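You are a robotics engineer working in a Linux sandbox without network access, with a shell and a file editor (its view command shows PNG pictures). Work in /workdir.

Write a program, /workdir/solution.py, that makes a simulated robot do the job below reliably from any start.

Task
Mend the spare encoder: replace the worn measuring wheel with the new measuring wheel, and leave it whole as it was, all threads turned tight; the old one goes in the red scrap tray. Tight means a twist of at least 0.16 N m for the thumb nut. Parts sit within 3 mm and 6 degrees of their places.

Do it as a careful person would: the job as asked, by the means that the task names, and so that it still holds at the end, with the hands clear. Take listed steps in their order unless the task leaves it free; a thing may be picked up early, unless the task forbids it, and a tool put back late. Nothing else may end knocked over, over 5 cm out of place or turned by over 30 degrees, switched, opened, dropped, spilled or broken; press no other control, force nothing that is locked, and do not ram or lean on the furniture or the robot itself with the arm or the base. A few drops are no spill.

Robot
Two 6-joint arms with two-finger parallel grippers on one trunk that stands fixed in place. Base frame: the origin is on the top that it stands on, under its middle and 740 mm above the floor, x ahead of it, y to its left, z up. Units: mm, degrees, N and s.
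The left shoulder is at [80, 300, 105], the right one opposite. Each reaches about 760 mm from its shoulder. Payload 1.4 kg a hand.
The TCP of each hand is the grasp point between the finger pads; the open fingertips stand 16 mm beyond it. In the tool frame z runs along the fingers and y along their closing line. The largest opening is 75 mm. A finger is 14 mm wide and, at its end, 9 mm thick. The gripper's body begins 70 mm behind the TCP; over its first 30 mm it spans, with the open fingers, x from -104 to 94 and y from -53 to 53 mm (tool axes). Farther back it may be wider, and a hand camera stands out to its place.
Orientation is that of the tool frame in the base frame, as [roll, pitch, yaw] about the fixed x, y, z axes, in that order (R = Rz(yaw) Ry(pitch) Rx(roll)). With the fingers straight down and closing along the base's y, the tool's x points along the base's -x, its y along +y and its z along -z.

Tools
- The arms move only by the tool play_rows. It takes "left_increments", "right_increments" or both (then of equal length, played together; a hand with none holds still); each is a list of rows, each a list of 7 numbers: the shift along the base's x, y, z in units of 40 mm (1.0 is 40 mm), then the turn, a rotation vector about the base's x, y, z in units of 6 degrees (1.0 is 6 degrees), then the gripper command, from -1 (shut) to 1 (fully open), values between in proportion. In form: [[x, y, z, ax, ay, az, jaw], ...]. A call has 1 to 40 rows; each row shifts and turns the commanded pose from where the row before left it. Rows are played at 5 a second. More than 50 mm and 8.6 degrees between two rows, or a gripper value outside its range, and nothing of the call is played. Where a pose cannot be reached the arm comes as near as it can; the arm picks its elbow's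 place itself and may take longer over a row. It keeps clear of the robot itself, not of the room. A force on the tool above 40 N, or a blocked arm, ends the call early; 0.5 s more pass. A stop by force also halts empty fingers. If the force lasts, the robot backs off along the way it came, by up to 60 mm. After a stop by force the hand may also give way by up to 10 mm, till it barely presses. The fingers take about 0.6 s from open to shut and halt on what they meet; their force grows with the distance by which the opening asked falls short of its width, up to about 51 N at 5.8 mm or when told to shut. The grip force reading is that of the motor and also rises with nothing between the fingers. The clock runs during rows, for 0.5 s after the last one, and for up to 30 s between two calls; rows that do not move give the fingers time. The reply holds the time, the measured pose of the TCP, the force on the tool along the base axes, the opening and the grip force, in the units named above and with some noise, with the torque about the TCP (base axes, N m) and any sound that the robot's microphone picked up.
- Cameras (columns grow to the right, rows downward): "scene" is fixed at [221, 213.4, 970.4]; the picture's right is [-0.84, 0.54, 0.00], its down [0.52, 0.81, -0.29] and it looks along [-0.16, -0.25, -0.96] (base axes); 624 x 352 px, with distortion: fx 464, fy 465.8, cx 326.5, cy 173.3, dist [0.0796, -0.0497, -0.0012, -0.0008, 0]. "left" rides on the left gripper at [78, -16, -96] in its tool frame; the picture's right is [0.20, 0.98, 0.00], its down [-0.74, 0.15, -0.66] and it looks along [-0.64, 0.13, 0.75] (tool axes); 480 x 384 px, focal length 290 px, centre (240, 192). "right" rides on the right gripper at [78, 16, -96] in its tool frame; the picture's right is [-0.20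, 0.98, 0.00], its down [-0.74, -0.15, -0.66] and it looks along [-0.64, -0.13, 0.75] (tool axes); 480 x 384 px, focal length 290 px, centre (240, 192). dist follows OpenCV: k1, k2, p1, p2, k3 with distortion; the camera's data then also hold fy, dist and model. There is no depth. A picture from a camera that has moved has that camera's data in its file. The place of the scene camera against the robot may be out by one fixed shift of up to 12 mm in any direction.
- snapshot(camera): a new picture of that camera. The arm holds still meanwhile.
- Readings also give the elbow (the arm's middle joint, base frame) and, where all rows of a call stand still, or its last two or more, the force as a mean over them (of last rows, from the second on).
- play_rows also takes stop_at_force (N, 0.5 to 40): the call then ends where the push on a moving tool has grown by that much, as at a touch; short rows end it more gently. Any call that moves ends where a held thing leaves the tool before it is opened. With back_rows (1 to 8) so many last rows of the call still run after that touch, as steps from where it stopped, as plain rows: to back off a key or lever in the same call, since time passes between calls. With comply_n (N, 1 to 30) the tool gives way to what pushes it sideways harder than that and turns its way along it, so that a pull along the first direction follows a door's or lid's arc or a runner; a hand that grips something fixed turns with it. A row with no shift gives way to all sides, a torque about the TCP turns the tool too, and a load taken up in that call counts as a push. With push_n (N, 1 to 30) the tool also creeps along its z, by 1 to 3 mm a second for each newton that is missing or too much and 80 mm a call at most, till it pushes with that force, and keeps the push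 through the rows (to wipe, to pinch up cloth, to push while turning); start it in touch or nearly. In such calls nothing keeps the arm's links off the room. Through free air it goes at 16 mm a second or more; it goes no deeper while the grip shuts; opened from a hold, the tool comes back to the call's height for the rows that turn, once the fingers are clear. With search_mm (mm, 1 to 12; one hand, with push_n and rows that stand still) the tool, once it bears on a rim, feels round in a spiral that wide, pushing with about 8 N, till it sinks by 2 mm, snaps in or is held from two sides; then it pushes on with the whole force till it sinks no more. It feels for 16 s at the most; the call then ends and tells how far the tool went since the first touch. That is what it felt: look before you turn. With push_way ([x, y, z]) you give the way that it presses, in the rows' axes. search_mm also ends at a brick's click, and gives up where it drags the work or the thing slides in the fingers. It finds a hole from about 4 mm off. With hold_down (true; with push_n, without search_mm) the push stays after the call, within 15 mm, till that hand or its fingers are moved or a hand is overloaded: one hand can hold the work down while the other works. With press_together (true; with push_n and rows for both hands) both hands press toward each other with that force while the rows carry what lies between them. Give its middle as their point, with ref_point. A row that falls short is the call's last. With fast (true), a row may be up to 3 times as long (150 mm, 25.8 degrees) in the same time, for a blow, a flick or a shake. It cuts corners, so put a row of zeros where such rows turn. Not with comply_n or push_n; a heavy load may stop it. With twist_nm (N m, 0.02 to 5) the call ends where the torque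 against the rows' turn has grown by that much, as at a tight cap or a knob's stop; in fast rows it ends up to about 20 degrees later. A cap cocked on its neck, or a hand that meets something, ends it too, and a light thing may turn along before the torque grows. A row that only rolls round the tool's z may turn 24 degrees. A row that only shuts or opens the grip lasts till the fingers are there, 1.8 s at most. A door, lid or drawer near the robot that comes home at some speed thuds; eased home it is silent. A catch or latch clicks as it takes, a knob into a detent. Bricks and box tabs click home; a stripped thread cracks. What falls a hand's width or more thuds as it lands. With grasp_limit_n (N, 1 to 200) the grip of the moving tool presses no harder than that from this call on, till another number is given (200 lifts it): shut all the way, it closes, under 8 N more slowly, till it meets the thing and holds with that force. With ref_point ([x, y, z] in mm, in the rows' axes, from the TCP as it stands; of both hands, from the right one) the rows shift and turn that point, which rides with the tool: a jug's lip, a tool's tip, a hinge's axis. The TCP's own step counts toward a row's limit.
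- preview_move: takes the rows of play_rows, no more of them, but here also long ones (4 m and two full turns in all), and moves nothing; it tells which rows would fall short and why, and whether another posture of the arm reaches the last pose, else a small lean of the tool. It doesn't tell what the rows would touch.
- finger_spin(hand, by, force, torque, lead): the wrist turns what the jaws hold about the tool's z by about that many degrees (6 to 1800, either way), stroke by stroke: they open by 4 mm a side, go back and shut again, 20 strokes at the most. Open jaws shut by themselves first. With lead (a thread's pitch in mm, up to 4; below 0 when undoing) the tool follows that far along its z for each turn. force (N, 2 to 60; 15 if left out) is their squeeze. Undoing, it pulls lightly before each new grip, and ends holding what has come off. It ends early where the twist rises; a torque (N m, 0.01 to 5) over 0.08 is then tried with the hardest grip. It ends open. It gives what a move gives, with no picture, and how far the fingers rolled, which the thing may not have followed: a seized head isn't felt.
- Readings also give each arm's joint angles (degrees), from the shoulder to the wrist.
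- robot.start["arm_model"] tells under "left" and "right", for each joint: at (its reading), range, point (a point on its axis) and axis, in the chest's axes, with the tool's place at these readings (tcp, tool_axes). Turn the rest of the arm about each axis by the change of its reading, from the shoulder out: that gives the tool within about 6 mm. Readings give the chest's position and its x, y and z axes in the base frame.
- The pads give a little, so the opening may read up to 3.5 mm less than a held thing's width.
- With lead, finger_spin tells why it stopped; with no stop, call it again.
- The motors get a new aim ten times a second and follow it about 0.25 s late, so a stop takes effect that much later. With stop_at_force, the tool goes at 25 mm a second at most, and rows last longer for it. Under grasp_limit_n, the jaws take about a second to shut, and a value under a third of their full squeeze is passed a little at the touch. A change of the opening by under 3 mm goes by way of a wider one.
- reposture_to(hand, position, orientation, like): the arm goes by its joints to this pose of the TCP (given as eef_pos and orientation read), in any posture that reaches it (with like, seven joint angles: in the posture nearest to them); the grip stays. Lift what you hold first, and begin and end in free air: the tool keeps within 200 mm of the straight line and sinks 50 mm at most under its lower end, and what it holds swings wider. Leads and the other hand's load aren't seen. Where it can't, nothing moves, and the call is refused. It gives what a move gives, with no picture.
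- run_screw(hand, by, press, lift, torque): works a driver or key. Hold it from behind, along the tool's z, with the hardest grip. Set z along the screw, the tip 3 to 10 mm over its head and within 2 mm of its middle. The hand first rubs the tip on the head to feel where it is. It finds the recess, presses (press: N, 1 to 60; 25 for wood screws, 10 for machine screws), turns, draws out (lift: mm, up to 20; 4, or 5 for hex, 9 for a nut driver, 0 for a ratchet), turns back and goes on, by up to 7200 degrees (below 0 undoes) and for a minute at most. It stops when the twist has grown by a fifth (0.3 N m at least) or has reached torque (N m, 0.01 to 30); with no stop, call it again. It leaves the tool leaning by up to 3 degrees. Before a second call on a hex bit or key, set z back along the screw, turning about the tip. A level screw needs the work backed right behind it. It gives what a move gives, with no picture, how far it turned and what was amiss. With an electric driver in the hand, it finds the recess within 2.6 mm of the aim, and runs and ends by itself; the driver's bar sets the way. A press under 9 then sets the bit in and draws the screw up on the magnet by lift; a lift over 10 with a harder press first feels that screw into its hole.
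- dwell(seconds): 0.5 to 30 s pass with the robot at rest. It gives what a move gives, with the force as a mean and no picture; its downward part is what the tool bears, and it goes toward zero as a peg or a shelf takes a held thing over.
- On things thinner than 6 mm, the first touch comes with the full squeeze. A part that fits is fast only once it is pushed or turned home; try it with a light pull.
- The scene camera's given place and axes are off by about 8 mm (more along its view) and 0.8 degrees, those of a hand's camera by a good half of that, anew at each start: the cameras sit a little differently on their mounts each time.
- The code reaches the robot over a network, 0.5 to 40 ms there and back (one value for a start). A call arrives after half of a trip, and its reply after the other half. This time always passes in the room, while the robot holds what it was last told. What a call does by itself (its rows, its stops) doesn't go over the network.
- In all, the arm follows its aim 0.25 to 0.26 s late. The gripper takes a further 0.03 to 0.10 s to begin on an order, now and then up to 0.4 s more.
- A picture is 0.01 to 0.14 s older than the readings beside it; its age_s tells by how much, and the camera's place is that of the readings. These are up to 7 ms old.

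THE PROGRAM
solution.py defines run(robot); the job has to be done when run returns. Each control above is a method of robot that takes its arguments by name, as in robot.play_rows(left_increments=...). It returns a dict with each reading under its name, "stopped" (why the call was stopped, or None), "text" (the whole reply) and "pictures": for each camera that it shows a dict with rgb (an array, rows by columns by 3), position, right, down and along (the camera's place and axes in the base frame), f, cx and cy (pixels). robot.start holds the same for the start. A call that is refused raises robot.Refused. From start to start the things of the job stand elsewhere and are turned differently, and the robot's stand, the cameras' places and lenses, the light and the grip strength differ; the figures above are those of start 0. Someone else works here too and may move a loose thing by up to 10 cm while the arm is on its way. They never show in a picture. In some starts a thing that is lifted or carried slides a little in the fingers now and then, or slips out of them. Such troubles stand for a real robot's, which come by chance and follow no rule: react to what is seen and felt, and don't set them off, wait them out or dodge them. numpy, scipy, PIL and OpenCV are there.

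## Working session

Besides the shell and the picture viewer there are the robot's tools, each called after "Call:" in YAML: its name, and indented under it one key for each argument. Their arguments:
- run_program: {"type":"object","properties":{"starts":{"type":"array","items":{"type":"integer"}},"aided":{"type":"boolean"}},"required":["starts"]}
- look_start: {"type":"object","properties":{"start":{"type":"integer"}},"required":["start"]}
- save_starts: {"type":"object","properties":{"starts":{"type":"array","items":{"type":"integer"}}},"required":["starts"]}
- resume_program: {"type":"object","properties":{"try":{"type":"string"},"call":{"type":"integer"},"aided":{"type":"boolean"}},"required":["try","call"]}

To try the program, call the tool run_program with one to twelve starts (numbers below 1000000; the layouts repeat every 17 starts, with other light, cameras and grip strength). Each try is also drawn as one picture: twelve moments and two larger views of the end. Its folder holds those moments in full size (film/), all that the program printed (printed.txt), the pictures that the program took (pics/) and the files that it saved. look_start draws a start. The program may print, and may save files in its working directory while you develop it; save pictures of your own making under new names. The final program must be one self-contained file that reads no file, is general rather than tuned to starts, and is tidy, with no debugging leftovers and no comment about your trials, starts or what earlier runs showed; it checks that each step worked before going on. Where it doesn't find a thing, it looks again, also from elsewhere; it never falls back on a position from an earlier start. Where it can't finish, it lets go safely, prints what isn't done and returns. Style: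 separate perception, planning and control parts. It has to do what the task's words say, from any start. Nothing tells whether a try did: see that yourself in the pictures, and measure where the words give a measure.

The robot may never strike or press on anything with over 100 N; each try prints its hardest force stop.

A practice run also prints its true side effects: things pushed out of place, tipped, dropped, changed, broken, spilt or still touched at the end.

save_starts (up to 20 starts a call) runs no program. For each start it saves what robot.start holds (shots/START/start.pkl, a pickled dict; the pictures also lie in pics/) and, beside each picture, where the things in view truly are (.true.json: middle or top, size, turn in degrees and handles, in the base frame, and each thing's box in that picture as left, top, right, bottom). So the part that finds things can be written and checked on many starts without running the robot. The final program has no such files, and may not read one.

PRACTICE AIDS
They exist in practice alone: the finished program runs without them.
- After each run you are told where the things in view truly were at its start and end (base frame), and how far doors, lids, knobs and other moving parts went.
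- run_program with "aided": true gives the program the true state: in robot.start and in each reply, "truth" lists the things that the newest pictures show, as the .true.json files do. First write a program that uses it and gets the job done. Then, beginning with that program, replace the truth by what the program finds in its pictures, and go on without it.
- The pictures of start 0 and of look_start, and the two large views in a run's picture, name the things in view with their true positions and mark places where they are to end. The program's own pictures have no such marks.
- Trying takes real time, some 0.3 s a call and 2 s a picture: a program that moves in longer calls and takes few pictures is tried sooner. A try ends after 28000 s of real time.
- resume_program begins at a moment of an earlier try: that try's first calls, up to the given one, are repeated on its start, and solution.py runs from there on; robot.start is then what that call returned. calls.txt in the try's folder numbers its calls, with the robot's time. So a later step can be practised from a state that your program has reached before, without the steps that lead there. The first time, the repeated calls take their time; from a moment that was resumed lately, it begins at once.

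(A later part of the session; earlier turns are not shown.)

```bash
cd /workdir && cat src/c_models.py src/d_table.py
```

```text
# =====================================================================================
# Perception: the shapes of the fingers, the encoder and its parts
# =====================================================================================

@dataclass(frozen=True)
class Part:
    """A turned part.  Its frame lies in the middle of its underside."""
    name: str
    colour: str
    solids: tuple           # upright cylinders: radius, foot, top
    rings: tuple            # circles that show as edges: radius, height, side, channel, sign
    hex_bore: bool
    seat: float             # height of its underside on the encoder
    grip_height: float      # of the pads' middle above its underside
    grip_width: float
    grip_lean: float = 0.0  # leaning fingers let the arm reach higher

    @property
    def radius(self):
        return max(solid[0] for solid in self.solids)

    @property
    def height(self):
        return self.solids[-1][2]


@dataclass(frozen=True)
class Tray:
    name: str = "scrap tray"
    colour: str = "red"
    radius: float = 62.0
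    height: float = 28.0
    floor: float = 4.0


TRAY = Tray()
WHEEL_SOLIDS = ((31.5, 0.0, 12.0), (12.0, 12.0, 24.0))
WHEEL_RIM = (26.4, 11.9, "all", "light", 1)
WORN_WHEEL = Part("worn wheel", "dull", WHEEL_SOLIDS, (WHEEL_RIM,), True, 66.0, 20.0, 23.5, 8.0)
NEW_WHEEL = Part("new wheel", "steel", WHEEL_SOLIDS,
                 (WHEEL_RIM, (30.4, 9.6, "near", "light", -1), (31.4, 4.8, "near", "light", 1)), True, 66.0, 20.0, 23.5, 8.0)
WASHER = Part("washer", "brass", ((14.5, 0.0, 10.0),),
              ((14.4, 8.8, "far", "gold", -1), (14.0, 0.4, "near", "gold", -1)), False, 90.0, 7.3, 27.5)
NUT = Part("thumb nut", "black", ((10.0, 0.0, 8.0), (16.5, 8.0, 21.0)),
           ((15.5, 20.9, "far", "light", 1), (15.9, 8.1, "near", "light", 1)), False, 100.0, 12.0, 32.0)
BORE_APOTHEM = 6.0

PLATE_HALF, PLATE_TOP = (47.6, 59.6), 10.0
PLATE_SCREWS = [(38.1 * i, 50.1 * k) for i in (-1, 1) for k in (-1, 1)]
ENCODER_SOLIDS = ((37.0, 10.0, 22.0), (29.0, 22.0, 57.0), (10.0, 57.0, 66.0), (7.0, 66.0, 89.0), (4.0, 89.0, 110.0))
STUD_TOP, PITCH = 110.0, 1.25

# A finger's outline as its camera sees it, in tool axes, y counted outwards from its pad.
FINGER_OUTLINE = np.array([[-57.3, 2.7, -44.7], [-7.6, -0.37, 12.06], [5.2, 0.22, 15.83],
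                           [6.7, 2.58, 15.14], [6.75, 7.46, -12.42], [6.9, 20.3, -43.4]])
FINGER_REACH, PAD_MIDDLE = 16.0, 10.0


def designed_mount(side):
    """The hand camera's pose in the tool frame, as designed."""
    k = 1 if side == "left" else -1
    return pose_from_axes((78.25, -16.2 * k, -96.0), (0.2032 * k, 0.9791, 0.001),
                          (-0.7385, 0.153 * k, -0.6566), (-0.643, 0.1335 * k, 0.7543))


def finger_outlines(opening):
    return [FINGER_OUTLINE * [1, side, 1] + [0, side * opening / 2, 0] for side in (-1, 1)]


def finger_model(opening):
    edges = []
    for side, corners in zip((-1, 1), finger_outlines(opening)):
        outwards = [(0, -side, 0), (0, -side, 0), (0, 0, 1), (0, side, 0), (0, side, 0)]
        edges += [line_edge(corners[k], corners[k + 1], outwards[k], count, "light", 1, 0.3 if k == 2 else 0.15)
                  for k, count in enumerate((14, 5, 3, 7, 10))]
    return lambda eye: edges


def bore_edges():
    corners = direction(np.arange(-30.0, 331, 60)) * BORE_APOTHEM / np.cos(np.pi / 6) + [0, 0, NEW_WHEEL.height]
    return [line_edge(corners[k], corners[k + 1], direction(60.0 * k), 5, "light", 1, 0.2) for k in range(6)]


def unhidden(edges, eye, solids):
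    return [edge.only(~behind_cylinders(edge.points, eye, solids)) for edge in edges]


def stacked_solids(parts, lift=0.0):
    return [(radius, foot + part.seat + lift, top + part.seat + lift)
            for part in parts for radius, foot, top in part.solids]


def part_model(part, with_bore=False, others=()):
    def model(eye):
        edges = [ring_edge(eye, *ring) for ring in part.rings] + (bore_edges() if with_bore else [])
        return unhidden(edges, eye, [*part.solids, *others])
    return model


def encoder_model(stack):
    """The encoder with these parts seated on it."""
    def model(eye):
        edges = [ring_edge(eye, 36.8, 21.9, "far", "blue", 1), ring_edge(eye, 36.5, 10.5, "near", "blue", 1)]
        for axis, sign in ((0, 1), (0, -1), (1, 1), (1, -1)):
            outward, along = np.eye(3)[axis] * sign, np.eye(3)[1 - axis] * PLATE_HALF[1 - axis]
            middle = outward * PLATE_HALF[axis] + [0, 0, 2.9 if eye[axis] * sign > PLATE_HALF[axis] else 8.4]
            edges.append(line_edge(middle - along, middle + along, outward, 24, "blue", -1, 0.05))
        edges += [ring_edge(eye, 4.75, 12.6, "all", "blue", 1, 8, screw) for screw in PLATE_SCREWS]
        if stack:
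            edges.append(ring_edge(eye, WHEEL_RIM[0], WHEEL_RIM[1] + stack[0].seat, *WHEEL_RIM[2:]))
        else:
            edges.append(ring_edge(eye, 10.2, 65.5, "near", "light", -1, 32))
        return unhidden(edges, eye, [*ENCODER_SOLIDS, *stacked_solids(stack)])
    return model


def cover_fingers(picture, mount, opening):
    for corners in finger_outlines(opening):
        root = corners[[0, 5]] + [0, 0, -25]
        picture.cover(carry(inverse(mount), corners[:5]))
        picture.cover(carry(inverse(mount), np.vstack([corners[[0, 4, 5]], root])))
    picture.covered[int(0.83 * picture.size[1]):] = True


def cover_solids(picture, camera, place, solids):
    for solid in solids:
        picture.cover(carry(inverse(camera) @ place, cylinder_points(*solid)))


def find_mount(picture, side, opening):
    """The hand camera's true pose in the tool frame, from where it sees the open fingers."""
    camera, model = designed_mount(side), finger_model(opening)
    picture.covered[int(0.83 * picture.size[1]):] = True
    fits = []
    for depth in (-10, 0, 10):
        start = swing_onto_edges(picture, camera, model, pose(camera[:3, 2] * depth), 24)
        fits.append(fit_model(picture, camera, model, start, (5, 3, 5, 0.35, 0.35, 0.35), (12, 8, 5, 3, 2, 1.5),
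                              np.eye(4), place_of(camera)))
    best = max(fits, key=lambda fit: fit.support)
    return Fit(inverse(best.pose) @ camera, best.share, best.support)


def find_encoder(picture, camera, expected, stack):
    model = encoder_model(stack)
    starts = [expected, swing_onto_edges(picture, camera, model, expected, 60)]
    fits = [fit_model(picture, camera, model, start, (12, 12, 12, 3, 3, 4), (14, 10, 6, 4, 2.5, 1.5, 1.5),
                      expected, place_of(camera)) for start in starts]
    return max(fits, key=lambda fit: fit.support)


def find_part(picture, camera, part, expected, doubt, span, others=()):
    """Fit a part's rings, starting within span pixels of where it is expected."""
    model = part_model(part, others=others)
    starts = [expected, swing_onto_edges(picture, camera, model, expected, span, 1.5)]
    fits = [fit_model(picture, camera, model, start, (*doubt, 0.01), (6, 4, 3, 2, 1.5), expected) for start in starts]
    return max(fits, key=lambda fit: fit.support)


def find_bore(picture, camera, wheel, place, others=()):
    """A wheel's pose turned so that its x points at a flat of the bore, and how clearly that shows."""
    def model(eye):
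        return unhidden(bore_edges(), eye, others)

    def contrast(fit):
        steps = [strongest_steps(picture, *seen, 1.0) for seen in visible_edges(picture, model, inverse(camera) @ fit.pose)]
        return sum((np.minimum(strength, 0.5) * np.exp(-(offset / 0.4) ** 2)).sum() for offset, strength in steps)

    fits = [fit_model(picture, camera, model, place @ pose(turn=(0, 0, angle)), (0.7, 0.7, 0.7, 0.01, 0.01, 15),
                      (3, 2, 1.5, 1.2)) for angle in (-20, 0, 20)]
    best = max(fits, key=contrast)
    return nudged(place, turn=(0, 0, difference(place, best.pose)[5])), contrast(best)
# =====================================================================================
# Perception: searching the table top by colour, with any camera
# =====================================================================================

class TopView:
    """A picture redrawn as a map of a level plane, its colours taken relative to the table's."""
    CELL = 2.0
    GRID = np.stack(np.meshgrid(np.arange(-130, 430, CELL), np.arange(-420, 420, CELL), indexing="ij"), -1)

    def __init__(self, picture, camera, height):
        points = carry(inverse(camera), np.dstack([self.GRID, np.full(self.GRID.shape[:2], height)]))
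        pixels = picture.project(points).astype(np.float32)
        self.known = picture.shows(pixels) & (points[..., 2] > 0)
        rgb = cv2.remap(picture.rgb, pixels[..., 0], pixels[..., 1], cv2.INTER_LINEAR) + 8
        middle = self.known & (np.abs(self.GRID - (170, 0)) < (200, 330)).all(-1)
        samples = rgb[middle] if middle.any() else rgb.reshape(-1, 3)
        table = np.median(samples[samples.sum(1) >= np.median(samples.sum(1))], 0)
        red, green, blue = np.log(rgb / table).transpose(2, 0, 1)
        self.light, self.redness, self.blueness, self.goldness = np.exp(green), red - green, blue - red, green - blue

    def likeness(self, colour):
        """For each cell, from 0 to 1, how well it has this colour."""
        def between(values, low, high):
            return np.clip((values - low) / (high - low), 0, 1)

        plain = between(self.redness, 0.4, 0.2) * between(self.blueness, 0.45, 0.3) * between(self.goldness, 0.6, 0.3)
        lit = between(self.light, 0.3, 0.45)
        return {"red": between(self.redness, 0.4, 0.7),
                "blue": between(self.blueness, 0.25, 0.45) * between(self.redness, -0.08, -0.2),
                "brass": between(self.goldness, 0.25, 0.55) * between(self.redness, 0.7, 0.45),
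                "black": between(self.light, 0.6, 0.4) * plain,
                "steel": between(self.blueness, 0.03, 0.11) * plain * lit,
                "dull": between(self.light, 0.9, 0.7) * plain * between(self.light, 0.15, 0.3)}[colour]

    def room(self):
        """For each cell, how far the table round it is seen to be bare."""
        bare = self.known & (self.light > 0.6) & (np.abs(self.blueness) < 0.08) & (np.abs(self.redness) < 0.1)
        bare = cv2.medianBlur(np.pad(bare.astype(np.uint8), 3), 5)
        return cv2.distanceTransform(bare, cv2.DIST_L2, 5)[3:-3, 3:-3] * self.CELL

    def _mean(self, values, window):
        """Mean over the known cells of a window round each cell, and the share of it that is known."""
        window = window.astype(np.float32) / window.sum()
        total, known = (cv2.filter2D((layer * self.known).astype(np.float32), -1, window,
                                     borderType=cv2.BORDER_CONSTANT) for layer in (values, 1.0))
        return total / np.maximum(known, 0.05), known

    def _offsets(self, reach):
        cells = np.arange(-int(reach / self.CELL), int(reach / self.CELL) + 1) * self.CELL
        return np.stack(np.meshgrid(cells, cells, indexing="ij"), -1)

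    def _patch_score(self, likeness, patch, border):
        inside, seen = self._mean(likeness, patch)
        return (inside - 1.5 * self._mean(likeness, border)[0]) * np.clip(seen / 0.6, 0, 1)

    def _peak(self, score, radius):
        peak = self.GRID[np.unravel_index(score.argmax(), score.shape)]
        top = (score > 0.95 * score.max()) & (np.linalg.norm(self.GRID - peak, axis=-1) < radius)
        return np.r_[self.GRID[top].mean(0), 0.0]

    def spot(self, colour, radius, allowed):
        """The allowed place that looks most like a round patch of this colour, or None."""
        spread = np.linalg.norm(self._offsets(1.5 * radius + 8), axis=-1)
        border = (spread > 1.25 * radius + 2) & (spread < 1.5 * radius + 8)
        score = self._patch_score(self.likeness(colour), spread < 0.9 * radius, border) * allowed(self.GRID)
        return self._peak(score, radius) if score.max() > 0.35 else None

    def plate(self):
        """Pose of the encoder's blue plate, or None."""
        offsets, blue, scores = self._offsets(100), self.likeness("blue"), {}
        for angle in range(-90, 90, 2):
            beyond = (np.abs(offsets @ pose(turn=(0, 0, angle))[:2, :2]) - PLATE_HALF).max(-1)
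            patch = (beyond < 0) & (np.linalg.norm(offsets, axis=-1) > 45)
            scores[angle] = self._patch_score(blue, patch, (beyond > 0) & (beyond < 12))
        angle = max(scores, key=lambda angle: scores[angle].max())
        return pose(self._peak(scores[angle], 10), (0, 0, angle)) if scores[angle].max() > 0.35 else None
```

```bash
cd /workdir && cat src/e_planning.py src/f_control.py
```

```text
# =====================================================================================
# Planning: grips, routes and places to lay things down
# =====================================================================================

LOW_TRAVEL = 45.0           # least height of the fingertips or the load on the way
GRIPPER_HALF = (115.0, 53.0)


def grip_pose(part, place, heading):
    """The tool's pose for holding a part whose underside is at this place."""
    pads = np.asarray(place, float) + [0, 0, part.grip_height]
    return tool_pose(pads, heading, part.grip_lean) @ pose((0, 0, -PAD_MIDDLE))


def square_heading(heading, flat):
    """The nearest heading at which the pads lie parallel to a hexagon with a flat facing this way."""
    return heading + wrapped(flat - 90 - heading, 60)


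def opening_for(part):
    return part.grip_width + 17


def gap_to_box(point, half_sides):
    return length(np.maximum(np.abs(point[:2]) - half_sides, 0))


class Layout:
    """What is known about where things are."""

    def __init__(self, encoder, room, feet):
        self.encoder, self.room, self.feet = encoder, room, feet
        self.stack = [WORN_WHEEL, WASHER, NUT]
        self.places = {}
        self.shaft_flat = bearing(encoder[:3, 1])

    def on_axis(self, height):
        return place_of(self.encoder) + [0, 0, height]

    def from_axis(self, places):
        return np.linalg.norm(np.asarray(places)[..., :2] - self.encoder[:2, 3], axis=-1)

    def off_robot(self, places):
        """Whether these places are clear of the trunk and of the arms' base plates."""
        clear = np.linalg.norm(places, axis=-1) > 60
        for foot in self.feet:
            clear &= np.hypot(places[..., 0] - foot[0], np.maximum(np.abs(places[..., 1] - foot[1]) - 65, 0)) > 36
        return clear

    def safe_height(self, place, hang):
        """Height at which a TCP with something hanging this far below it passes over a place."""
        top = NUT.seat + NUT.height if NUT in self.stack else STUD_TOP
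        return hang + float(np.interp(self.from_axis(place), (75, 145), (top + 12, LOW_TRAVEL)))

    def routes(self, foot, start, target, hang):
        """Ways up from the start, round the arm's foot and down to the target, the most direct first."""
        def polar(tool):
            out, heading = place_of(tool) - foot, heading_of(tool)
            lean = difference(pose(), inverse(tool_pose((0, 0, 0), heading)) @ tool)[3:]
            return np.r_[length(out[:2]), bearing(out), wrapped(heading - bearing(out)), lean]

        first, last = polar(start), polar(target)
        count = min(30, 2 + int(max(length(place_of(target) - place_of(start)) / 25, abs(last[2] - first[2]) / 15)))
        for swing_pace, roll_pace in ((1, 1), (0.4, 1), (2.5, 1), (1, 0.3), (1, 3), (0.4, 3), (2.5, 0.3)):
            poses = []
            for share in np.linspace(0, 1, count):
                radius, swing, roll, *lean = first + (last - first) * share ** np.array([1, swing_pace, roll_pace, 1, 1, 1])
                place = foot + radius * direction(swing)
                place[2] = max(np.interp(share, (0, 1), (start[2, 3], target[2, 3])), self.safe_height(place, hang))
                poses.append(tool_pose(place, swing + roll) @ pose(turn=lean))
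            yield poses + [target]

    def grip_headings(self, foot, part, place, flat=None):
        """Headings for holding a part that lies at this place, the roomiest and most natural first.

        A wheel sits most firmly with the pads parallel to a flat of its bore.
        """
        def merit(heading):
            to_tool = inverse(tool_pose(place, heading))
            fingers = np.array([12, opening_for(part) / 2 + 10])
            gaps = [gap_to_box(carry(to_tool, self.on_axis(0)), GRIPPER_HALF) - NUT.radius]
            gaps += [gap_to_box(carry(to_tool, spot), fingers) - thing.radius
                     for thing, spot in self.places.items() if thing not in (part, TRAY)]
            tips = [place + side * fingers[1] * direction(heading + 90) for side in (-1, 1)]
            gaps += [gap_to_box(carry(inverse(self.encoder), tip), PLATE_HALF) for tip in tips]
            askew = 0 if flat is None else abs(square_heading(heading, flat) - heading)
            return min(*gaps, 20) - 0.05 * abs(heading - natural) - 0.7 * askew

        natural = bearing(place - foot)
        headings = np.arange(-120, 121, 15) + (natural if flat is None else square_heading(natural, flat))
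        return sorted(headings[np.abs(headings - natural) < 110], key=merit, reverse=True)

    def parking_place(self, foot):
        """A bare place on the table, in easy reach of an arm and not far from the encoder."""
        cells = TopView.GRID
        reach, from_axis = np.linalg.norm(cells - foot[:2], axis=-1), self.from_axis(cells)
        room = np.min([self.room] + [np.linalg.norm(cells - spot[:2], axis=-1) - 1.4 * thing.radius
                                     for thing, spot in self.places.items()], axis=0)
        usable = (reach > 210) & (reach < 360) & (from_axis > 135) & (room > 35)
        if not usable.any():
            raise Trouble("there is no room to lay a part down")
        merit = np.where(usable, 3 * np.minimum(room, 65) - from_axis - 0.3 * reach, -np.inf)
        return np.r_[cells[np.unravel_index(merit.argmax(), merit.shape)], 0.0]
# =====================================================================================
# Control: one hand, moved in the true frame
# =====================================================================================

FULL_OPENING, SHUT = 75.0, 0.0
ROW_SHIFT, ROW_TURN, MOST_ROWS = 40.0, 6.0, 40
MOST_LEAD = np.array([10, 10, 20, 4, 4, 4])
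TOUCH_LEAD = 6.0            # the arm presses with about 1 N for each mm by which the command leads
BACKLASH = 10.0             # lead that friction may swallow where the way reverses


def between(start, end, shift_step, turn_step):
    """Evenly spaced poses after start, up to end."""
    change = difference(start, end)
    count = max(1, int(np.ceil(max(length(change[:3]) / shift_step, length(change[3:]) / turn_step))))
    return [nudged(start, change[:3] * k / count, change[3:] * k / count) for k in range(1, count + 1)]


class Hand:
    """An arm with its gripper and camera."""

    def __init__(self, robot, side):
        self.robot, self.side, self.reply = robot, side, robot.start
        self.foot = np.array(robot.start["arm_model"][side]["point"][0], float) * [1, 1, 0]
        self.rest = self.command = self.reading
        self.asked_opening = FULL_OPENING
        self.mount = designed_mount(side)
        self.error, self.error_bearing = np.zeros(6), 0.0       # how far the tool truly lies from its reading
        self.lag = None                                         # how far it trails the command on its way down
        self.droop = 8.0                                        # and on its way up
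        self.load, self.hold = None, None                       # the part held, and its pose in the tool frame

    def read(self, name):
        return self.reply[f"{self.side}_{name}"]

    @property
    def reading(self):
        turn = Rotation.from_euler("xyz", self.read("orientation"), degrees=True).as_rotvec(degrees=True)
        return pose(self.read("eef_pos"), turn)

    @property
    def opening(self):
        return self.read("grip_width")

    @property
    def tool(self):
        return self._corrected(self.reading, 1)

    @property
    def height(self):
        return self.tool[2, 3]

    @property
    def camera(self):
        return self.tool @ self.mount

    @property
    def aim(self):
        """The commanded pose in the true frame."""
        return self._corrected(self.command, 1)

    @property
    def hang(self):
        """How far the fingertips or their load reach beyond the TCP."""
        return max(FINGER_REACH, self.hold[2, 3] if self.load else 0)

    def _corrected(self, tool, sign):
        """The error added or taken off; its tilt swings round with the arm."""
        swing = pose(turn=(0, 0, bearing(place_of(tool) - self.foot) - self.error_bearing))
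        return nudged(tool, sign * self.error[:3], sign * carry(swing, self.error[3:]))

    def learn(self, true_tool):
        self.error = difference(self.reading, true_tool)
        self.error_bearing = bearing(place_of(self.reading) - self.foot)

    def look(self):
        picture = Picture(self.robot.snapshot(camera=self.side)["pictures"][self.side])
        cover_fingers(picture, self.mount, self.opening)
        return picture

    def _rows(self, steps):
        rows, last = [], self.command
        for target, opening in steps:
            command = self._corrected(target, -1)
            change = difference(last, command) / ([ROW_SHIFT] * 3 + [ROW_TURN] * 3)
            rows.append([*change.round(6).tolist(), float(np.clip(2 * opening / FULL_OPENING - 1, -1, 1))])
            last = command
        return {f"{self.side}_increments": rows}, last

    def play(self, steps, **options):
        """Play (true pose, opening) rows; returns why the call was cut short, or None."""
        for first in range(0, len(steps), MOST_ROWS):
            batch = steps[first:first + MOST_ROWS]
            rows, self.command = self._rows(batch)
            self.asked_opening = batch[-1][1]
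            self.reply = self.robot.play_rows(**rows, **options)
            hitch = self.reply["stopped"] or ("out of reach" if "out of reach" in self.reply["text"] else None)
            if hitch:
                self.command = self.reading
            if self.load and self.opening < self.load.grip_width - 8:
                part, self.load = self.load, None
                raise Retry(f"the {part.name} slipped out of the fingers")
            if hitch:
                return hitch
        return None

    def _steps(self, targets, speed, opening=None):
        steps, last = [], self.aim
        for target in targets:
            steps += between(last, target, speed / 5, 8.0)
            last = target
        return [(step, self.asked_opening if opening is None else opening) for step in steps]

    def reaches(self, *targets):
        """Whether the arm can pass through these poses."""
        rows, _ = self._rows([(target, self.asked_opening) for target in targets])
        return "short" not in self.robot.preview_move(**rows)["text"]

    def move(self, *targets, speed=120.0, **options):
        return self.play(self._steps(targets, speed), **options)

    def travel(self, route):
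        self.lag = None
        return self.move(*route, speed=150)

    def grip(self, opening, **options):
        return self.play([(self.aim, opening)] * 2, **options)

    def grasp(self, part, place):
        """Shut on a part that has this pose."""
        self.grip(SHUT)
        if abs(self.opening - part.grip_width) > 4.5:
            self.grip(opening_for(part))
            raise Retry(f"the fingers missed the {part.name}")
        self.load, self.hold = part, inverse(self.tool) @ place
        self.hold[1, 3] = 0.0

    def release(self):
        self.relax()
        part, self.load = self.load, None
        self.grip(opening_for(part))

    def _steer(self, target, shift, gain):
        """Move the command by a shift and by a share of what the tool misses the target by."""
        lead = difference(target, self.aim) + gain * difference(self.tool, target)
        lead = np.clip(lead, -MOST_LEAD, MOST_LEAD)
        lead[2] = self.aim[2, 3] + shift - target[2, 3]
        return self.move(nudged(target, lead[:3], lead[3:]))

    def settle(self, target, within=0.8, degrees=0.8, tries=5):
        """Lead the command on until friction has let the tool come to the target."""
        for _ in range(tries):
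            miss = difference(self.tool, target)
            if length(miss[:2]) < within and abs(miss[2]) < 2 * within and length(miss[3:]) < degrees:
                return
            self._steer(target, 0.8 * miss[2], 0.8)

    def lower(self, line, height, step=4.0, gain=0.7):
        """Go down to a height along the vertical through a pose; tells whether something stopped the tool."""
        moving, first_lag = False, self.height - self.aim[2, 3] + BACKLASH
        while self.height > height + 0.5:
            pressing = self.height - self.aim[2, 3] - (first_lag if self.lag is None else self.lag)
            if pressing > TOUCH_LEAD:
                return True
            before, drop = self.height, min(step, self.height - height)
            drop = drop if moving else max(drop, 2.0)
            if self._steer(line, -drop, gain if pressing < 2 else 0):
                return True
            moving = before - self.height > 0.7 * drop
            if moving:
                self.lag = self.height - self.aim[2, 3]
        return False

    def relax(self):
        """Take the command back so far that the tool bears on nothing."""
        surplus = self.height - self.aim[2, 3] - (self.lag or 0)
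        if surplus > 0:
            self.move(raised(self.aim, surplus + 1))

    def rise(self, height, speed=50.0):
        """Go straight up to at least this height; tells whether the tool got there."""
        self.lag = None
        while self.height < height and self.aim[2, 3] - self.height < 20:
            goal = max(height + self.droop, self.aim[2, 3] + height - self.height) + 1
            if self.move(raised(self.aim, goal - self.aim[2, 3]), speed=speed):
                break
        return self.height > height - 3

    def wiggle(self, shift, roll, tilt):
        """Circle, roll and rock the load while it bears on something, to let it find its way."""
        centre, pivot = self.aim, place_of(self.aim @ self.hold)
        poses = [nudged(centre, size * shift * direction(60.0 * k),
                        size * tilt * direction(-45.0 * k) + [0, 0, size * roll * np.sin(k * np.pi / 6)], pivot)
                 for k, size in enumerate(np.interp(np.arange(25), (0, 3, 20, 24), (0, 1, 1, 0)))]
        self.play([(step, self.asked_opening) for step in poses])

    def turning(self, angle, rate=8.0):
        """Poses that turn the command about the upright axis of what is held, following the thread."""
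        centre = place_of(self.aim) + (place_of(self.tool @ self.hold) - place_of(self.tool) if self.load else 0)
        count = int(np.ceil(abs(angle) / rate))
        return [nudged(self.aim, (0, 0, PITCH * turn / 360), (0, 0, turn), centre)
                for turn in np.linspace(0, angle, count + 1)[1:]]

    def regrip(self, target, lead, opening):
        """Open, roll back to the target and shut again; returns a better lead for the next time."""
        self.load = None
        self.play([(self.aim, opening)] + self._steps([nudged(target, lead[:3], lead[3:])], 120, opening))
        lead = np.clip(lead + 0.6 * difference(self.tool, target), -MOST_LEAD, MOST_LEAD)
        self.settle(target, 2.0, 2.5, tries=2)
        self.grip(SHUT)
        return lead

    def comes_up(self):
        """Pull lightly on what is held; tells whether it followed."""
        start, before = self.aim, self.height
        self.move(raised(start, 14), speed=25)
        print("rise", round(self.height - before, 1))
        if self.height - before > 4:
            return True
        self.move(start)
        return False

    def outlines(self):
        """Point sets whose hulls hold the gripper and the arm's links."""
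        cube = np.array([[x, y, z] for x in (-1, 1) for y in (-1, 1) for z in (-1, 1)])
        elbow, wrist = np.array(self.read("elbow")), carry(self.tool, (-45, 0, -240))
        return [carry(self.tool, cube * (140, 75, 130) + (10, 0, -110)),
                np.vstack([self.foot + 45 * cube, elbow + 50 * cube]), np.vstack([elbow + 50 * cube, wrist + 50 * cube])]
```

```bash
cd /workdir && cat src/z_job.py; cat dev/tail.py; cat dev/build.sh; cat dev/load.py
```

```text
# =====================================================================================
# The job
# =====================================================================================

TRIES = 6
STROKE = 120.0
SNUG_TWIST, FINAL_TWIST = 0.15, 0.4


class Job:
    def __init__(self, robot):
        self.robot = robot
        self.hands = [Hand(robot, "left"), Hand(robot, "right")]
        self.hand = self.hands[0]       # the one at work
        self.layout = None

    # ----- moving

    def hand_for(self, place):
        return min(self.hands, key=lambda hand: length(place - hand.foot) + 1.5 * self.layout.from_axis(hand.foot))

    def route(self, hand, target, *onward):
        """A way to the target that the arm can follow, and on through the other poses, or None."""
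        ways = self.layout.routes(hand.foot, hand.tool, target, hand.hang + hand.droop)
        return next((way for way in ways if hand.reaches(*way, *onward)), None)

    def go(self, target):
        hand = self.hand
        way = self.route(hand, target)
        hitch = hand.travel(way) if way else "no way found"
        if hitch:
            raise Retry(f"the {hand.side} arm did not get through ({hitch})")

    def go_to_rest(self):
        if length(place_of(self.hand.reading) - place_of(self.hand.rest)) > 40:
            self.go(self.hand.rest)

    def use(self, hand):
        """Put this hand to work, with the other one out of its way."""
        if hand is not self.hand:
            self.go_to_rest()
            self.hand = hand
        return hand

    def withdraw(self):
        self.hand.rise(self.layout.safe_height(place_of(self.hand.tool), self.hand.hang))

    def natural_heading(self):
        return bearing(self.layout.on_axis(0) - self.hand.foot)

    def hover_over(self, part, place, height, flat=None):
        """Go to above a place on the table; returns a heading at which a part can be held there."""
        hand = self.hand
        for heading in self.layout.grip_headings(hand.foot, part, place, flat):
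            grip = grip_pose(part, place, heading)
            leeway = [nudged(grip, -10 * direction(bearing(place - hand.foot))), raised(grip, -6)]
            if hand.reaches(hand.aim, grip, *leeway) or self.route(hand, raised(grip, height), grip, *leeway):
                if self.route(hand, raised(grip, height), grip, *leeway):
                    self.go(raised(grip, height))
                    return heading
        raise Trouble(f"the arm cannot hold the {part.name} at {place[:2].round()}")

    # ----- looking

    def scene_picture(self):
        picture = Picture(self.robot.snapshot(camera="scene")["pictures"]["scene"])
        for hand in self.hands:
            for points in hand.outlines():
                picture.cover(carry(inverse(picture.stated_pose), points))
        return picture, picture.stated_pose

    def views(self):
        """Pictures of the table with their cameras: from where the hand is, from above, from other sides."""
        yield self.hand.look(), self.hand.camera
        self.go_to_rest()
        yield self.scene_picture()
        for hand in [self.hand] if self.hand.load else self.hands:
            self.use(hand)
            for swing in (0, 35, 70, 105):
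                heading = -np.sign(hand.foot[1]) * swing
                lookout = tool_pose(hand.foot + 200 * direction(heading) + [0, 0, 175], heading, 15)
                if self.route(hand, lookout):
                    self.go(lookout)
                    yield hand.look(), hand.camera

    def search(self, thing):
        """Find a thing that lies somewhere on the table."""
        layout = self.layout
        taken = [spot for other, spot in layout.places.items() if other not in (thing, TRAY) and thing is not TRAY]

        def allowed(cells):
            return np.all([layout.off_robot(cells), layout.from_axis(cells) > 40,
                           *(np.linalg.norm(cells - spot[:2], axis=-1) > 25 for spot in taken)], axis=0)

        for picture, camera in self.views():
            cover_solids(picture, camera, layout.encoder, [*ENCODER_SOLIDS, *stacked_solids(layout.stack)])
            if self.hand.load:
                cover_solids(picture, camera, self.hand.tool @ self.hand.hold, self.hand.load.solids)
            place = TopView(picture, camera, thing.height / 2).spot(thing.colour, thing.radius, allowed)
            print("search", thing.name, place)
            if place is not None:
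                layout.places[thing] = place
                return
        raise Trouble(f"the {thing.name} is nowhere to be seen")

    def survey(self):
        for hand in self.hands:
            fit = find_mount(Picture(self.robot.start["pictures"][hand.side]), hand.side, hand.opening)
            print("mount", fit.share, difference(hand.mount, fit.pose))
            hand.mount = fit.pose
        view = TopView(*self.scene_picture(), PLATE_TOP)
        self.layout = Layout(view.plate(), view.room(), [hand.foot for hand in self.hands])
        for thing in (TRAY, NEW_WHEEL):
            self.layout.places[thing] = view.spot(thing.colour, thing.radius, self.layout.off_robot)
            if self.layout.places[thing] is None:
                self.search(thing)
        print("encoder", place_of(self.layout.encoder), list(self.layout.places.values()))

    def sight_load(self, picture):
        """Measure how the part sits in the fingers."""
        hand = self.hand
        fit = find_part(picture, hand.mount, hand.load, hand.hold, (3, 1.5, 3, 2, 4), 16)
        print("held", hand.load.name, round(fit.share, 2), fit.support, place_of(fit.pose), fit.pose[:2, 2] * 57.3)
        if fit.share > 0.6:
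            hand.hold = fit.pose
        if hand.load.hex_bore:
            turned, contrast = find_bore(picture, hand.mount, hand.load, hand.hold)
            print("bore in hand", round(difference(hand.hold, turned)[5], 1), round(contrast, 1))
            if contrast > 7:
                hand.hold = turned
        cover_solids(picture, hand.mount, hand.hold, hand.load.solids)

    def sight_encoder(self):
        """Correct the hand's pose by a look at the encoder."""
        hand, encoder = self.hand, self.layout.encoder
        picture = hand.look()
        if hand.load:
            self.sight_load(picture)
        fit = find_encoder(picture, hand.camera, encoder, self.layout.stack)
        if fit.share < 0.6 or fit.support < 40:
            print("bad fix", round(fit.share, 2), fit.support)
            raise Retry("the encoder was not made out")
        hand.learn(encoder @ inverse(fit.pose) @ hand.tool)
        print("fix", hand.error, round(fit.share, 2), fit.support)
        return picture

    def sight_on_table(self, part, expected, span):
        picture = self.hand.look()
        fit = find_part(picture, self.hand.camera, part, expected, (10, 10, 4, 1.5, 1.5), span)
        print("table", part.name, place_of(fit.pose), fit.pose[:2, 2] * 57.3, round(fit.share, 2), fit.support)
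        if fit.share < 0.6:
            raise Retry(f"the {part.name} is not where it was")
        return picture, fit.pose

    def visit_encoder(self):
        self.go(tool_pose(self.layout.on_axis(160), self.natural_heading(), 12))
        return self.sight_encoder()

    # ----- taking and putting

    def take_from_table(self, part):
        place = self.layout.places[part]
        hand = self.use(self.hand_for(place))
        hand.asked_opening = opening_for(part)
        heading = self.hover_over(part, place, 50)
        picture, found = self.sight_on_table(part, pose(place), 50)
        if part.hex_bore:
            found, contrast = find_bore(picture, hand.camera, part, found)
            print("bore", round(bearing(found[:3, 0]), 1), round(contrast, 1))
            heading = self.hover_over(part, place_of(found), 45, bearing(found[:3, 0]))
        grip = grip_pose(part, place_of(found), heading)
        hand.lower(grip, grip[2, 3] + 17, step=12)
        picture, found = self.sight_on_table(part, found, 14)
        grip = grip_pose(part, place_of(found), heading)
        hand.lower(grip, grip[2, 3], step=6)
        print("miss", difference(hand.tool, grip))
        hand.grasp(part, nudged(found, turn=(0, 0, heading_of(hand.tool) + 90 - bearing(found[:3, 0]))))
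        del self.layout.places[part]
        hand.rise(grip[2, 3] + 20)
        self.sight_load(hand.look())

    def reach_for_seated(self, part, heading):
        hand = self.hand
        hand.asked_opening = opening_for(part)
        self.visit_encoder()
        grip = grip_pose(part, self.layout.on_axis(part.seat), heading)
        hand.move(raised(grip, self.layout.safe_height(place_of(grip), FINGER_REACH) - grip[2, 3]))
        hand.lower(grip, grip[2, 3] + 18, step=12)
        self.sight_encoder()
        hand.lower(grip, grip[2, 3], step=6)
        print("miss", difference(hand.tool, grip))
        return grip

    def lift_off(self, part):
        hand, layout = self.hand, self.layout
        self.reach_for_seated(part, square_heading(self.natural_heading(), layout.shaft_flat))
        hand.grasp(part, pose(layout.on_axis(part.seat), (0, 0, layout.shaft_flat)))
        layout.stack.remove(part)
        hand.rise(STUD_TOP + 6 + hand.hang, speed=30)

    def set_down(self, place, heading):
        hand, part = self.hand, self.hand.load
        target = grip_pose(part, place, heading)
        hand.lower(target, target[2, 3] + 20, step=15)
        touched = hand.lower(target, target[2, 3] - 15, step=5)
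        print("set down", touched, place_of(hand.tool @ hand.hold))
        self.layout.places[part] = place_of(hand.tool @ hand.hold) * [1, 1, 0]
        hand.release()
        hand.rise(hand.height + 30)

    def lay_aside(self):
        place = self.layout.parking_place(self.hand.foot)
        self.set_down(place, self.hover_over(self.hand.load, place, 30))

    def put_in_tray(self):
        hand, part = self.hand, self.hand.load
        heading = self.hover_over(part, self.layout.places[TRAY], 85)
        picture = hand.look()
        self.sight_load(picture)
        place = TopView(picture, hand.camera, TRAY.height / 2).spot(TRAY.colour, TRAY.radius, self.layout.off_robot)
        print("tray", place)
        self.set_down(place + [0, 0, TRAY.floor], heading)

    def pose_on_axis(self, height, heading):
        """The tool's pose, near this heading, that holds the load upright on the encoder's axis."""
        hand = self.hand
        angle = heading - heading_of(hand.tool) + bearing((hand.tool @ hand.hold)[:3, 0])
        if hand.load.hex_bore:
            angle += wrapped(self.layout.shaft_flat - angle, 60)
        return pose(self.layout.on_axis(height), (0, 0, angle)) @ inverse(hand.hold)

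    def bring_over_stud(self, heading):
        hand = self.hand
        self.go(self.pose_on_axis(STUD_TOP + 12 + hand.droop, heading))
        self.sight_encoder()
        line = self.pose_on_axis(STUD_TOP + 5, heading_of(hand.tool))
        hand.lower(line, line[2, 3], step=4)
        self.sight_encoder()
        line = self.pose_on_axis(STUD_TOP + 5, heading_of(hand.tool))
        print("miss", difference(hand.tool, line))
        hand.settle(line, 1.2, 1.5)
        return line

    def slide_on(self):
        hand, part = self.hand, self.hand.load
        line = self.bring_over_stud(self.natural_heading())
        for _ in range(6):
            hand.lower(line, part.seat + hand.hang - 6, gain=0.5)
            gap = (hand.tool @ hand.hold)[2, 3] - part.seat
            print("gap", round(gap, 1), difference(hand.tool, line))
            if gap < 2.5:
                break
            hand.wiggle(3, 5, 1.5)
        hand.release()
        self.layout.stack.append(part)
        self.withdraw()
        picture = self.sight_encoder()
        fit = find_part(picture, hand.camera, part, raised(self.layout.encoder, part.seat), (1, 1, 6, 2, 2), 20, [(4, 0, STUD_TOP - part.seat)])
        print("seated", place_of(fit.pose) - self.layout.on_axis(part.seat), fit.share)

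    # ----- the nut

    def unscrew(self):
        hand = self.hand
        grip = self.reach_for_seated(NUT, self.natural_heading() - STROKE / 2)
        hand.grip(SHUT)
        lead = difference(grip, hand.aim)
        for stroke in range(30):
            hand.move(*hand.turning(STROKE))
            if hand.comes_up():
                break
            grip = raised(grip, PITCH * STROKE / 360)
            lead = hand.regrip(grip, lead, opening_for(NUT))
        hand.load, hand.hold = NUT, inverse(grip_pose(NUT, (0, 0, 0), 0))
        self.layout.stack.remove(NUT)
        hand.rise(STUD_TOP + 6 + hand.hang)

    def screw_on(self):
        hand = self.hand
        first = self.natural_heading() + STROKE / 2
        for attempt in range(4):
            line = self.bring_over_stud(first)
            hand.lower(line, NUT.seat + hand.hang, step=3, gain=0.4)
            print("nut at", place_of(hand.tool @ hand.hold) - self.layout.on_axis(0))
            hand.move(*hand.turning(-STROKE))
            print("nut at", place_of(hand.tool @ hand.hold) - self.layout.on_axis(0))
            hand.relax()
            if not hand.comes_up():
                break
        self.layout.stack.append(NUT)
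        grip = grip_pose(NUT, self.layout.on_axis(107.0), first)
        lead = np.zeros(6)
        for stroke in range(30):
            lead = hand.regrip(grip, lead, opening_for(NUT))
            hitch = hand.move(*hand.turning(-STROKE), twist_nm=SNUG_TWIST)
            if hitch:
                break
            grip = raised(grip, -PITCH * STROKE / 360)
        print("strokes", stroke, hitch)
        hand.regrip(nudged(grip, turn=(0, 0, -40)), lead, opening_for(NUT))
        before = heading_of(hand.tool)
        hitch = hand.move(*hand.turning(-70, 2), twist_nm=FINAL_TWIST)
        print("final", hitch, before - heading_of(hand.tool))
        hand.grip(opening_for(NUT))
        self.withdraw()
        picture = self.sight_encoder()
        fit = find_part(picture, hand.camera, NUT, raised(self.layout.encoder, NUT.seat), (1, 1, 6, 2, 2), 20)
        print("seated", place_of(fit.pose) - self.layout.on_axis(NUT.seat), fit.share)

    def fetch(self, part):
        for _ in range(3):
            try:
                return self.take_from_table(part)
            except Retry as reason:
                print("again:", reason)
                self.withdraw()
                self.search(part)
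        raise Trouble("not fetched")

    def do(self):
        self.survey()
        places = self.layout.places
        self.use(self.hand_for(places[NEW_WHEEL]))
        self.unscrew()
        self.lay_aside()
        self.lift_off(WASHER)
        self.lay_aside()
        self.use(self.hand_for(places[TRAY]))
        self.lift_off(WORN_WHEEL)
        self.put_in_tray()
        self.fetch(NEW_WHEEL)
        self.slide_on()
        self.fetch(WASHER)
        self.slide_on()
        self.fetch(NUT)
        self.screw_on()
        self.go_to_rest()


def run(robot):
    job = Job(robot)
    try:
        job.do()
    except (Retry, Trouble) as reason:
        print("FAILED", reason)
        job.hand.look(); job.scene_picture(); robot.dwell(seconds=2); job.scene_picture()


# ---------------- development only ----------------
import pickle as _pickle, time as _time
np.set_printoptions(precision=1, suppress=True, linewidth=170)
class _Rec:
    def __init__(s, robot):
        s.r = robot; s.start = robot.start; s.log = [('start', {}, robot.start)]; s.Refused = robot.Refused; s.out = open('trace.txt', 'w')
    def __getattr__(s, n):
        f = getattr(s.r, n)
        def g(**k):
            import sys
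            o = f(**k); s.log.append((n, k, o)); names = []; fr = sys._getframe(1)
            while fr and fr.f_code.co_name != 'run': names.append(fr.f_code.co_name); fr = fr.f_back
            line = f"{len(s.log)-1} {'<'.join(x for x in names if x not in ('play', 'move', '_job'))[:48]} "
            if 'left_eef_pos' in o:
                h = 'right' if 'right_increments' in k or k.get('hand') == 'right' else 'left'
                rows = k.get(h + '_increments'); d = np.sum(rows, 0)[:6] * [40, 40, 40, 6, 6, 6] if rows else ''
                line += f"t{o['t']} {h[0]} d{d} p{o[h+'_eef_pos']} o{o[h+'_orientation']} F{o[h+'_wrist_force']} Mz{o[h+'_moment'][2]} w{o[h+'_grip_width']} g{o[h+'_grasp_force']} "
                line += ' | '.join(l for l in o['text'].split('\n') if not l.startswith(('left_', 'right_', 'chest', 't:', 'left joints', 'right joints')))
            elif n == 'snapshot':
                t = o.get('truth') or []; t = t['things'] if isinstance(t, dict) else t
                line += k['camera'] + ' ' + '; '.join(f"{x['name'][:5]} {[int(v) for v in x['centre']]} y{x['yaw']:.0f} t{x['tilt']}" for x in t if 'centre' in x and 'tray' not in x['name'])
            else: line += o['text'][:200]
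            print(line, file=s.out, flush=True)
            return o
        return g
_job = run
def run(robot):
    import builtins
    rec = _Rec(robot); t0 = _time.time(); plain = builtins.print
    def both(*a, **k):
        plain(*a, **k)
        if 'file' not in k: plain('##', *a, file=rec.out, flush=True)
    globals()['print'] = both
    try: _job(rec)
    finally:
        _pickle.dump(rec.log, open('log.pkl', 'wb')); print('real time', round(_time.time() - t0))
#!/bin/bash
# build.sh [final]
cd /workdir; cat src/[a-z]_*.py > solution.py; [ "$1" = final ] || cat dev/tail.py >> solution.py; python3 -m py_compile solution.py && wc -l solution.py
import glob,sys,types,pickle
src=''.join(open(f).read() for f in sorted(glob.glob('/workdir/src/[a-y]_*.py')))
exec(compile(src,'all','exec'))
np.set_printoptions(precision=2,suppress=True,linewidth=170)
def shots(path):
    L=pickle.load(open(path,'rb')); out=[]; last=None
    for n,k,o in L:
        if 'left_eef_pos' in o: last=o
        if n=='snapshot': out.append((k['camera'],last,o['pictures'][k['camera']],o.get('truth')))
    return L[0][2],out
def reading(r,h):
    m=pose(r[h+'_eef_pos']); m[:3,:3]=Rotation.from_euler('xyz',r[h+'_orientation'],degrees=True).as_matrix(); return m
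def draw(pic,cam,items,box=None,k=2.5,S=None,gamma=0.7):
    """items: [(model,pose)]"""
    im=(255*(pic.rgb/255)**gamma).astype(np.uint8)
    cx,cy,h=box or (240,192,240); S=S or int(2*h*k); k=S/(2*h); o=np.array([cx-h,cy-h])
    im=cv2.warpAffine(im,np.array([[k,0,-o[0]*k],[0,k,-o[1]*k]]),(S,S),flags=cv2.INTER_CUBIC)
    for (m,p),col in zip(items,[(0,255,0),(255,0,255),(0,255,255)]):
        for e,px,n in visible_edges(pic,m,inverse(cam)@p):
            for q in px: cv2.circle(im,tuple(((q-o)*k*8).round().astype(int)),6,col,-1,cv2.LINE_AA,3)
    return im
def save(tiles,cols,path='/workdir/dev/v.png'):
    while len(tiles)%cols: tiles.append(tiles[0]*0)
    cv2.imwrite(path,np.vstack([np.hstack(tiles[i:i+cols]) for i in range(0,len(tiles),cols)])[:,:,::-1])
```

```bash
cd /workdir && ls runs/015_start12 runs/015_start12/film; cat runs/015_start12/printed.txt | tail -40; cut -c1-230 runs/015_start12/trace.txt | tail -50
```

```text
runs/015_start12:
calls.txt
film
film.png
log.pkl
pics
printed.txt
solution.py
trace.txt

runs/015_start12/film:
00_0s.png
01_13s.png
02_32s.png
03_55s.png
04_71s.png
05_87s.png
06_104s.png
07_129s.png
08_156s.png
09_197s.png
10_231s.png
11_243s.png
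mount 0.9736842105263158 [-4.6 -2.1  3.7  0.1 -0.1 -0. ]
mount 0.987012987012987 [-0.7 -0.8 -1.3 -0.2 -0.2  0.1]
encoder [128.  38.   0.] [array([ 197.8, -111.4,    0. ]), array([ 34.8, 126.8,   0. ])]
fix [ 6.   5.3 -2.4  2.1 -3.6 -3.4] 1.0 86
fix [ 5.5  1.6 -1.6  1.3 -3.6 -4.1] 0.86 95
miss [ 0.1  0.8  0.   0.1 -0.2  0.4]
rise 0.6
rise 0.4
rise 0.3
rise 0.6
rise 0.5
rise 0.5
rise 0.6
rise 0.6
rise 0.4
rise 0.6
rise 0.5
rise 0.6
rise 0.5
rise 0.3
rise 0.4
rise 0.4
rise 0.5
rise 0.6
rise 6.4
set down True [210.3 149.5  -0.4]
fix [ 6.   5.5 -2.9  1.8 -3.9 -3.3] 0.98 82
fix [ 5.2  5.7 -3.7  1.5 -3.4 -4.6] 0.94 116
miss [ 0.7  0.6  0.3  0.3 -0.3 -0.2]
FAILED the washer slipped out of the fingers
real time 341
## rise 0.6
101 comes_up<unscrew<do t203.6 l d[  0.   0. -14.   0.   0.   0.] p[124.5, 30.6, 134.2] o[-176.7, -1.0, 167.3] F[0.8, -6.2, 4.9] Mz-0.13 w32.3 g50.5 
102 regrip<unscrew<do t207.6 l d[   0.7   -0.    -0.1   -7.1   -3.3 -119.8] p[121.1, 36.8, 130.9] o[-178.2, 3.3, 48.5] F[0.3, -2.8, 0.6] Mz0.09 w49.0 g0.0 
103 grip<regrip<unscrew<do t209.0 l d[ 0.   0.   0.  -0.1 -0.   0. ] p[122.4, 36.2, 130.6] o[-178.7, 3.4, 47.9] F[2.4, -6.4, 1.9] Mz0.03 w32.2 g50.6 
104 unscrew<do t212.5 l d[  0.    0.    0.4   7.1   3.3 119.7] p[124.4, 31.0, 134.2] o[-176.8, -1.4, 166.9] F[2.2, -6.3, 5.1] Mz-0.09 w32.2 g50.8 
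105 comes_up<unscrew<do t213.7 l d[ 0.   0.  14.  -0.1 -0.   0. ] p[120.4, 39.1, 140.6] o[-178.5, -2.6, 167.0] F[0.3, 0.9, -2.9] Mz-0.03 w32.2 g51.4 
## rise 6.4
106 reaches<hover_over<lay_aside<do every row is in reach
107 reaches<<genexpr><route<hover_over<lay_aside<do every row is in reach
108 reaches<<genexpr><route<go<hover_over<lay_aside< every row is in reach
109 travel<go<hover_over<lay_aside<do t216.1 l d[  78.2  109.8 -100.3   -3.    -2.1  -29.6] p[199.5, 146.3, 49.6] o[-176.4, 1.3, 137.9] F[0.2, -4.0, 2.2] Mz0.07 w32.0 g49.7 
110 _steer<lower<set_down<lay_aside<do t216.8 l d[ 3.5  1.5 -6.   0.3  0.6  0.8] p[202.0, 148.6, 42.7] o[-176.5, 0.4, 138.5] F[-0.1, -1.0, 1.8] Mz0.06 w32.0 g49.7 
111 _steer<lower<set_down<lay_aside<do t217.5 l d[ 1.7 -0.1 -5.  -0.1  0.1  0.4] p[203.8, 148.5, 38.0] o[-176.5, 0.3, 139.0] F[-1.2, -0.9, 1.9] Mz0.05 w32.0 g50.0 
112 _steer<lower<set_down<lay_aside<do t218.2 l d[ 0.5 -0.1 -5.  -0.2  0.1  0.1] p[204.8, 148.6, 32.8] o[-176.0, 0.4, 139.1] F[-0.2, -1.2, 1.2] Mz0.06 w32.0 g49.6 
113 _steer<lower<set_down<lay_aside<do t219.0 l d[-0.2 -0.1 -5.   0.1 -0.1 -0. ] p[204.9, 149.0, 27.3] o[-176.0, 0.3, 139.2] F[-0.2, -0.7, 1.5] Mz0.04 w32.0 g49.8 
114 _steer<lower<set_down<lay_aside<do t219.7 l d[-0.3 -0.4 -5.   0.1 -0.1 -0.1] p[204.9, 148.1, 23.7] o[-176.1, 0.3, 139.1] F[1.2, -0.2, 3.9] Mz-0.03 w32.0 g49.5 
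115 _steer<lower<set_down<lay_aside<do t220.4 l d[-0.3  0.2 -5.   0.  -0.1 -0. ] p[205.0, 148.0, 23.4] o[-176.1, 0.3, 139.1] F[0.7, -0.3, 7.8] Mz-0.03 w32.0 g49.6 
116 _steer<lower<set_down<lay_aside<do t221.1 l d[ 0.   0.  -5.  -0.1 -0.1  0. ] p[204.8, 147.9, 23.2] o[-176.1, 0.3, 139.1] F[1.0, -1.4, 11.2] Mz-0.02 w32.0 g50.2 
## set down True [210.3 149.5  -0.4]
117 relax<release<set_down<lay_aside<do t221.9 l d[ 0.   0.  10.5 -0.1 -0.1  0. ] p[205.0, 148.1, 23.9] o[-176.1, 0.4, 139.1] F[1.5, -3.5, 3.4] Mz0.04 w32.0 g50.3 
118 grip<release<set_down<lay_aside<do t222.8 l d[ 0.   0.   0.  -0.1 -0.1  0. ] p[203.7, 149.4, 21.6] o[-176.1, 0.2, 139.1] F[1.3, -1.3, 1.4] Mz-0.01 w49.2 g0.1 
119 rise<set_down<lay_aside<do t224.1 l d[ 0.   0.  32.4 -0.1 -0.1  0. ] p[201.7, 151.2, 48.4] o[-176.1, -0.4, 139.1] F[-0.3, -0.8, -2.6] Mz-0.01 w49.2 g0.1 
120 rise<set_down<lay_aside<do t224.8 l d[ 0.   0.   4.2 -0.1 -0.1  0. ] p[202.3, 151.2, 53.0] o[-176.1, -0.4, 139.1] F[0.0, -0.2, -1.5] Mz0.02 w49.2 g0.0 
121 reaches<<genexpr><route<go<visit_encoder<reach_f every row is in reach
122 travel<go<visit_encoder<reach_for_seated<lift_of t227.4 l d[ -86.9 -112.9   96.8  -10.    -6.6  -30.8] p[117.1, 37.8, 152.8] o[-176.0, 12.7, 108.2] F[0.6, 3.4, -2.6] Mz-0.07 w44.1 g0.1 
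123 look<sight_encoder<visit_encoder<reach_for_seate left new m [38, 120, 12] y-104 t0; clamp [130, 30, 95] y-90 t0; thumb [211, 149, 11] y-2 t0; worn  [130, 30, 78] y-90 t0
## fix [ 6.   5.5 -2.9  1.8 -3.9 -3.3] 0.98 82
124 reach_for_seated<lift_off<do t228.8 l d[ -0.5  -3.9 -20.7  11.2   6.   13.8] p[116.3, 34.0, 132.4] o[-175.9, 0.3, 121.6] F[-2.6, 6.7, -3.9] Mz-0.08 w44.1 g0.1 
125 _steer<lower<reach_for_seated<lift_off<do t229.5 l d[ 4.  -1.1 -4.2  0.3  0.3  1.2] p[119.8, 33.8, 128.9] o[-175.8, -0.5, 122.5] F[-0.3, 3.1, -0.8] Mz-0.09 w44.1 g0.0 
126 _steer<lower<reach_for_seated<lift_off<do t230.2 l d[ 1.6 -0.9 -0.7 -0.2 -0.   0.6] p[120.7, 34.1, 128.0] o[-175.8, -0.6, 122.9] F[-2.0, -0.6, -0.1] Mz-0.04 w44.1 g0.0 
127 look<sight_encoder<reach_for_seated<lift_off<do left new m [38, 120, 12] y-104 t0; clamp [130, 30, 95] y-90 t0; thumb [211, 149, 11] y-2 t0; worn  [130, 30, 78] y-90 t0
## fix [ 5.2  5.7 -3.7  1.5 -3.4 -4.6] 0.94 116
128 _steer<lower<reach_for_seated<lift_off<do t231.2 l d[ 1.4 -1.2 -6.   0.1 -0.4  1.2] p[122.7, 27.9, 126.0] o[-175.6, 0.6, 124.2] F[-0.8, -1.4, 2.1] Mz-0.07 w44.1 g0.1 
129 _steer<lower<reach_for_seated<lift_off<do t231.9 l d[ 0.   0.  -6.  -0.1 -0.   0. ] p[122.3, 28.5, 120.1] o[-175.6, 0.5, 124.3] F[0.3, -0.6, 2.0] Mz-0.01 w44.1 g0.0 
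130 _steer<lower<reach_for_seated<lift_off<do t232.6 l d[ 0.3  2.7 -6.   0.8 -0.   0.2] p[121.8, 31.1, 114.0] o[-175.9, -0.3, 124.7] F[0.1, 2.1, 0.3] Mz-0.06 w44.1 g0.0 
131 _steer<lower<reach_for_seated<lift_off<do t233.4 l d[ 0.7  0.9 -3.   0.2 -0.2 -0.1] p[122.1, 31.7, 110.7] o[-175.9, -0.4, 124.8] F[0.8, -3.0, 2.0] Mz-0.05 w44.1 g0.1 
## miss [ 0.7  0.6  0.3  0.3 -0.3 -0.2]
132 grip<grasp<lift_off<do t234.8 l d[ 0.   0.   0.  -0.1 -0.   0. ] p[122.5, 31.8, 110.5] o[-176.0, -0.4, 124.9] F[0.1, -0.1, 2.2] Mz-0.05 w27.8 g50.4 
133 rise<lift_off<do t236.5 l d[ 0.   0.  30.4 -0.1 -0.   0. ] p[122.4, 33.7, 135.4] o[-176.2, -1.0, 124.9] F[-1.4, 2.6, -3.7] Mz-0.01 w27.8 g50.6 
134 rise<lift_off<do t237.2 l d[ 0.   0.   2.1 -0.1 -0.   0. ] p[122.9, 32.9, 138.4] o[-176.1, -0.8, 124.9] F[-1.0, 3.5, -2.5] Mz-0.02 w27.8 g50.9 
135 reaches<hover_over<lay_aside<do every row is in reach
136 reaches<<genexpr><route<hover_over<lay_aside<do every row is in reach
137 reaches<<genexpr><route<go<hover_over<lay_aside< every row is in reach
138 travel<go<hover_over<lay_aside<do t240.3 l d[122.7  37.6 -96.6  -1.2  -0.7   9.7] p[245.8, 68.6, 48.1] o[-176.2, 1.4, 134.8] F[0.4, -0.8, -0.8] Mz0.02 w0.0 g35.0 stopped in row 10 (left hand): the held thing left the tool; the
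## FAILED the washer slipped out of the fingers
139 look left new m [38, 120, 12] y-104 t0; clamp [266, 76, 5] y75 t180; thumb [211, 149, 11] y-2 t0; worn  [130, 30, 78] y-90 t0
140 scene_picture scene new m [38, 120, 12] y-104 t0; clamp [266, 76, 5] y75 t180; worn  [130, 30, 78] y-90 t0
141  t242.9 l d p[245.9, 68.6, 48.0] o[-176.2, 1.4, 134.8] F[0.4, -0.8, -0.1] Mz0.01 w0.0 g35.4 
142 scene_picture scene new m [38, 120, 12] y-104 t0; clamp [266, 76, 5] y75 t180; worn  [130, 30, 78] y-90 t0
## real time 341
```

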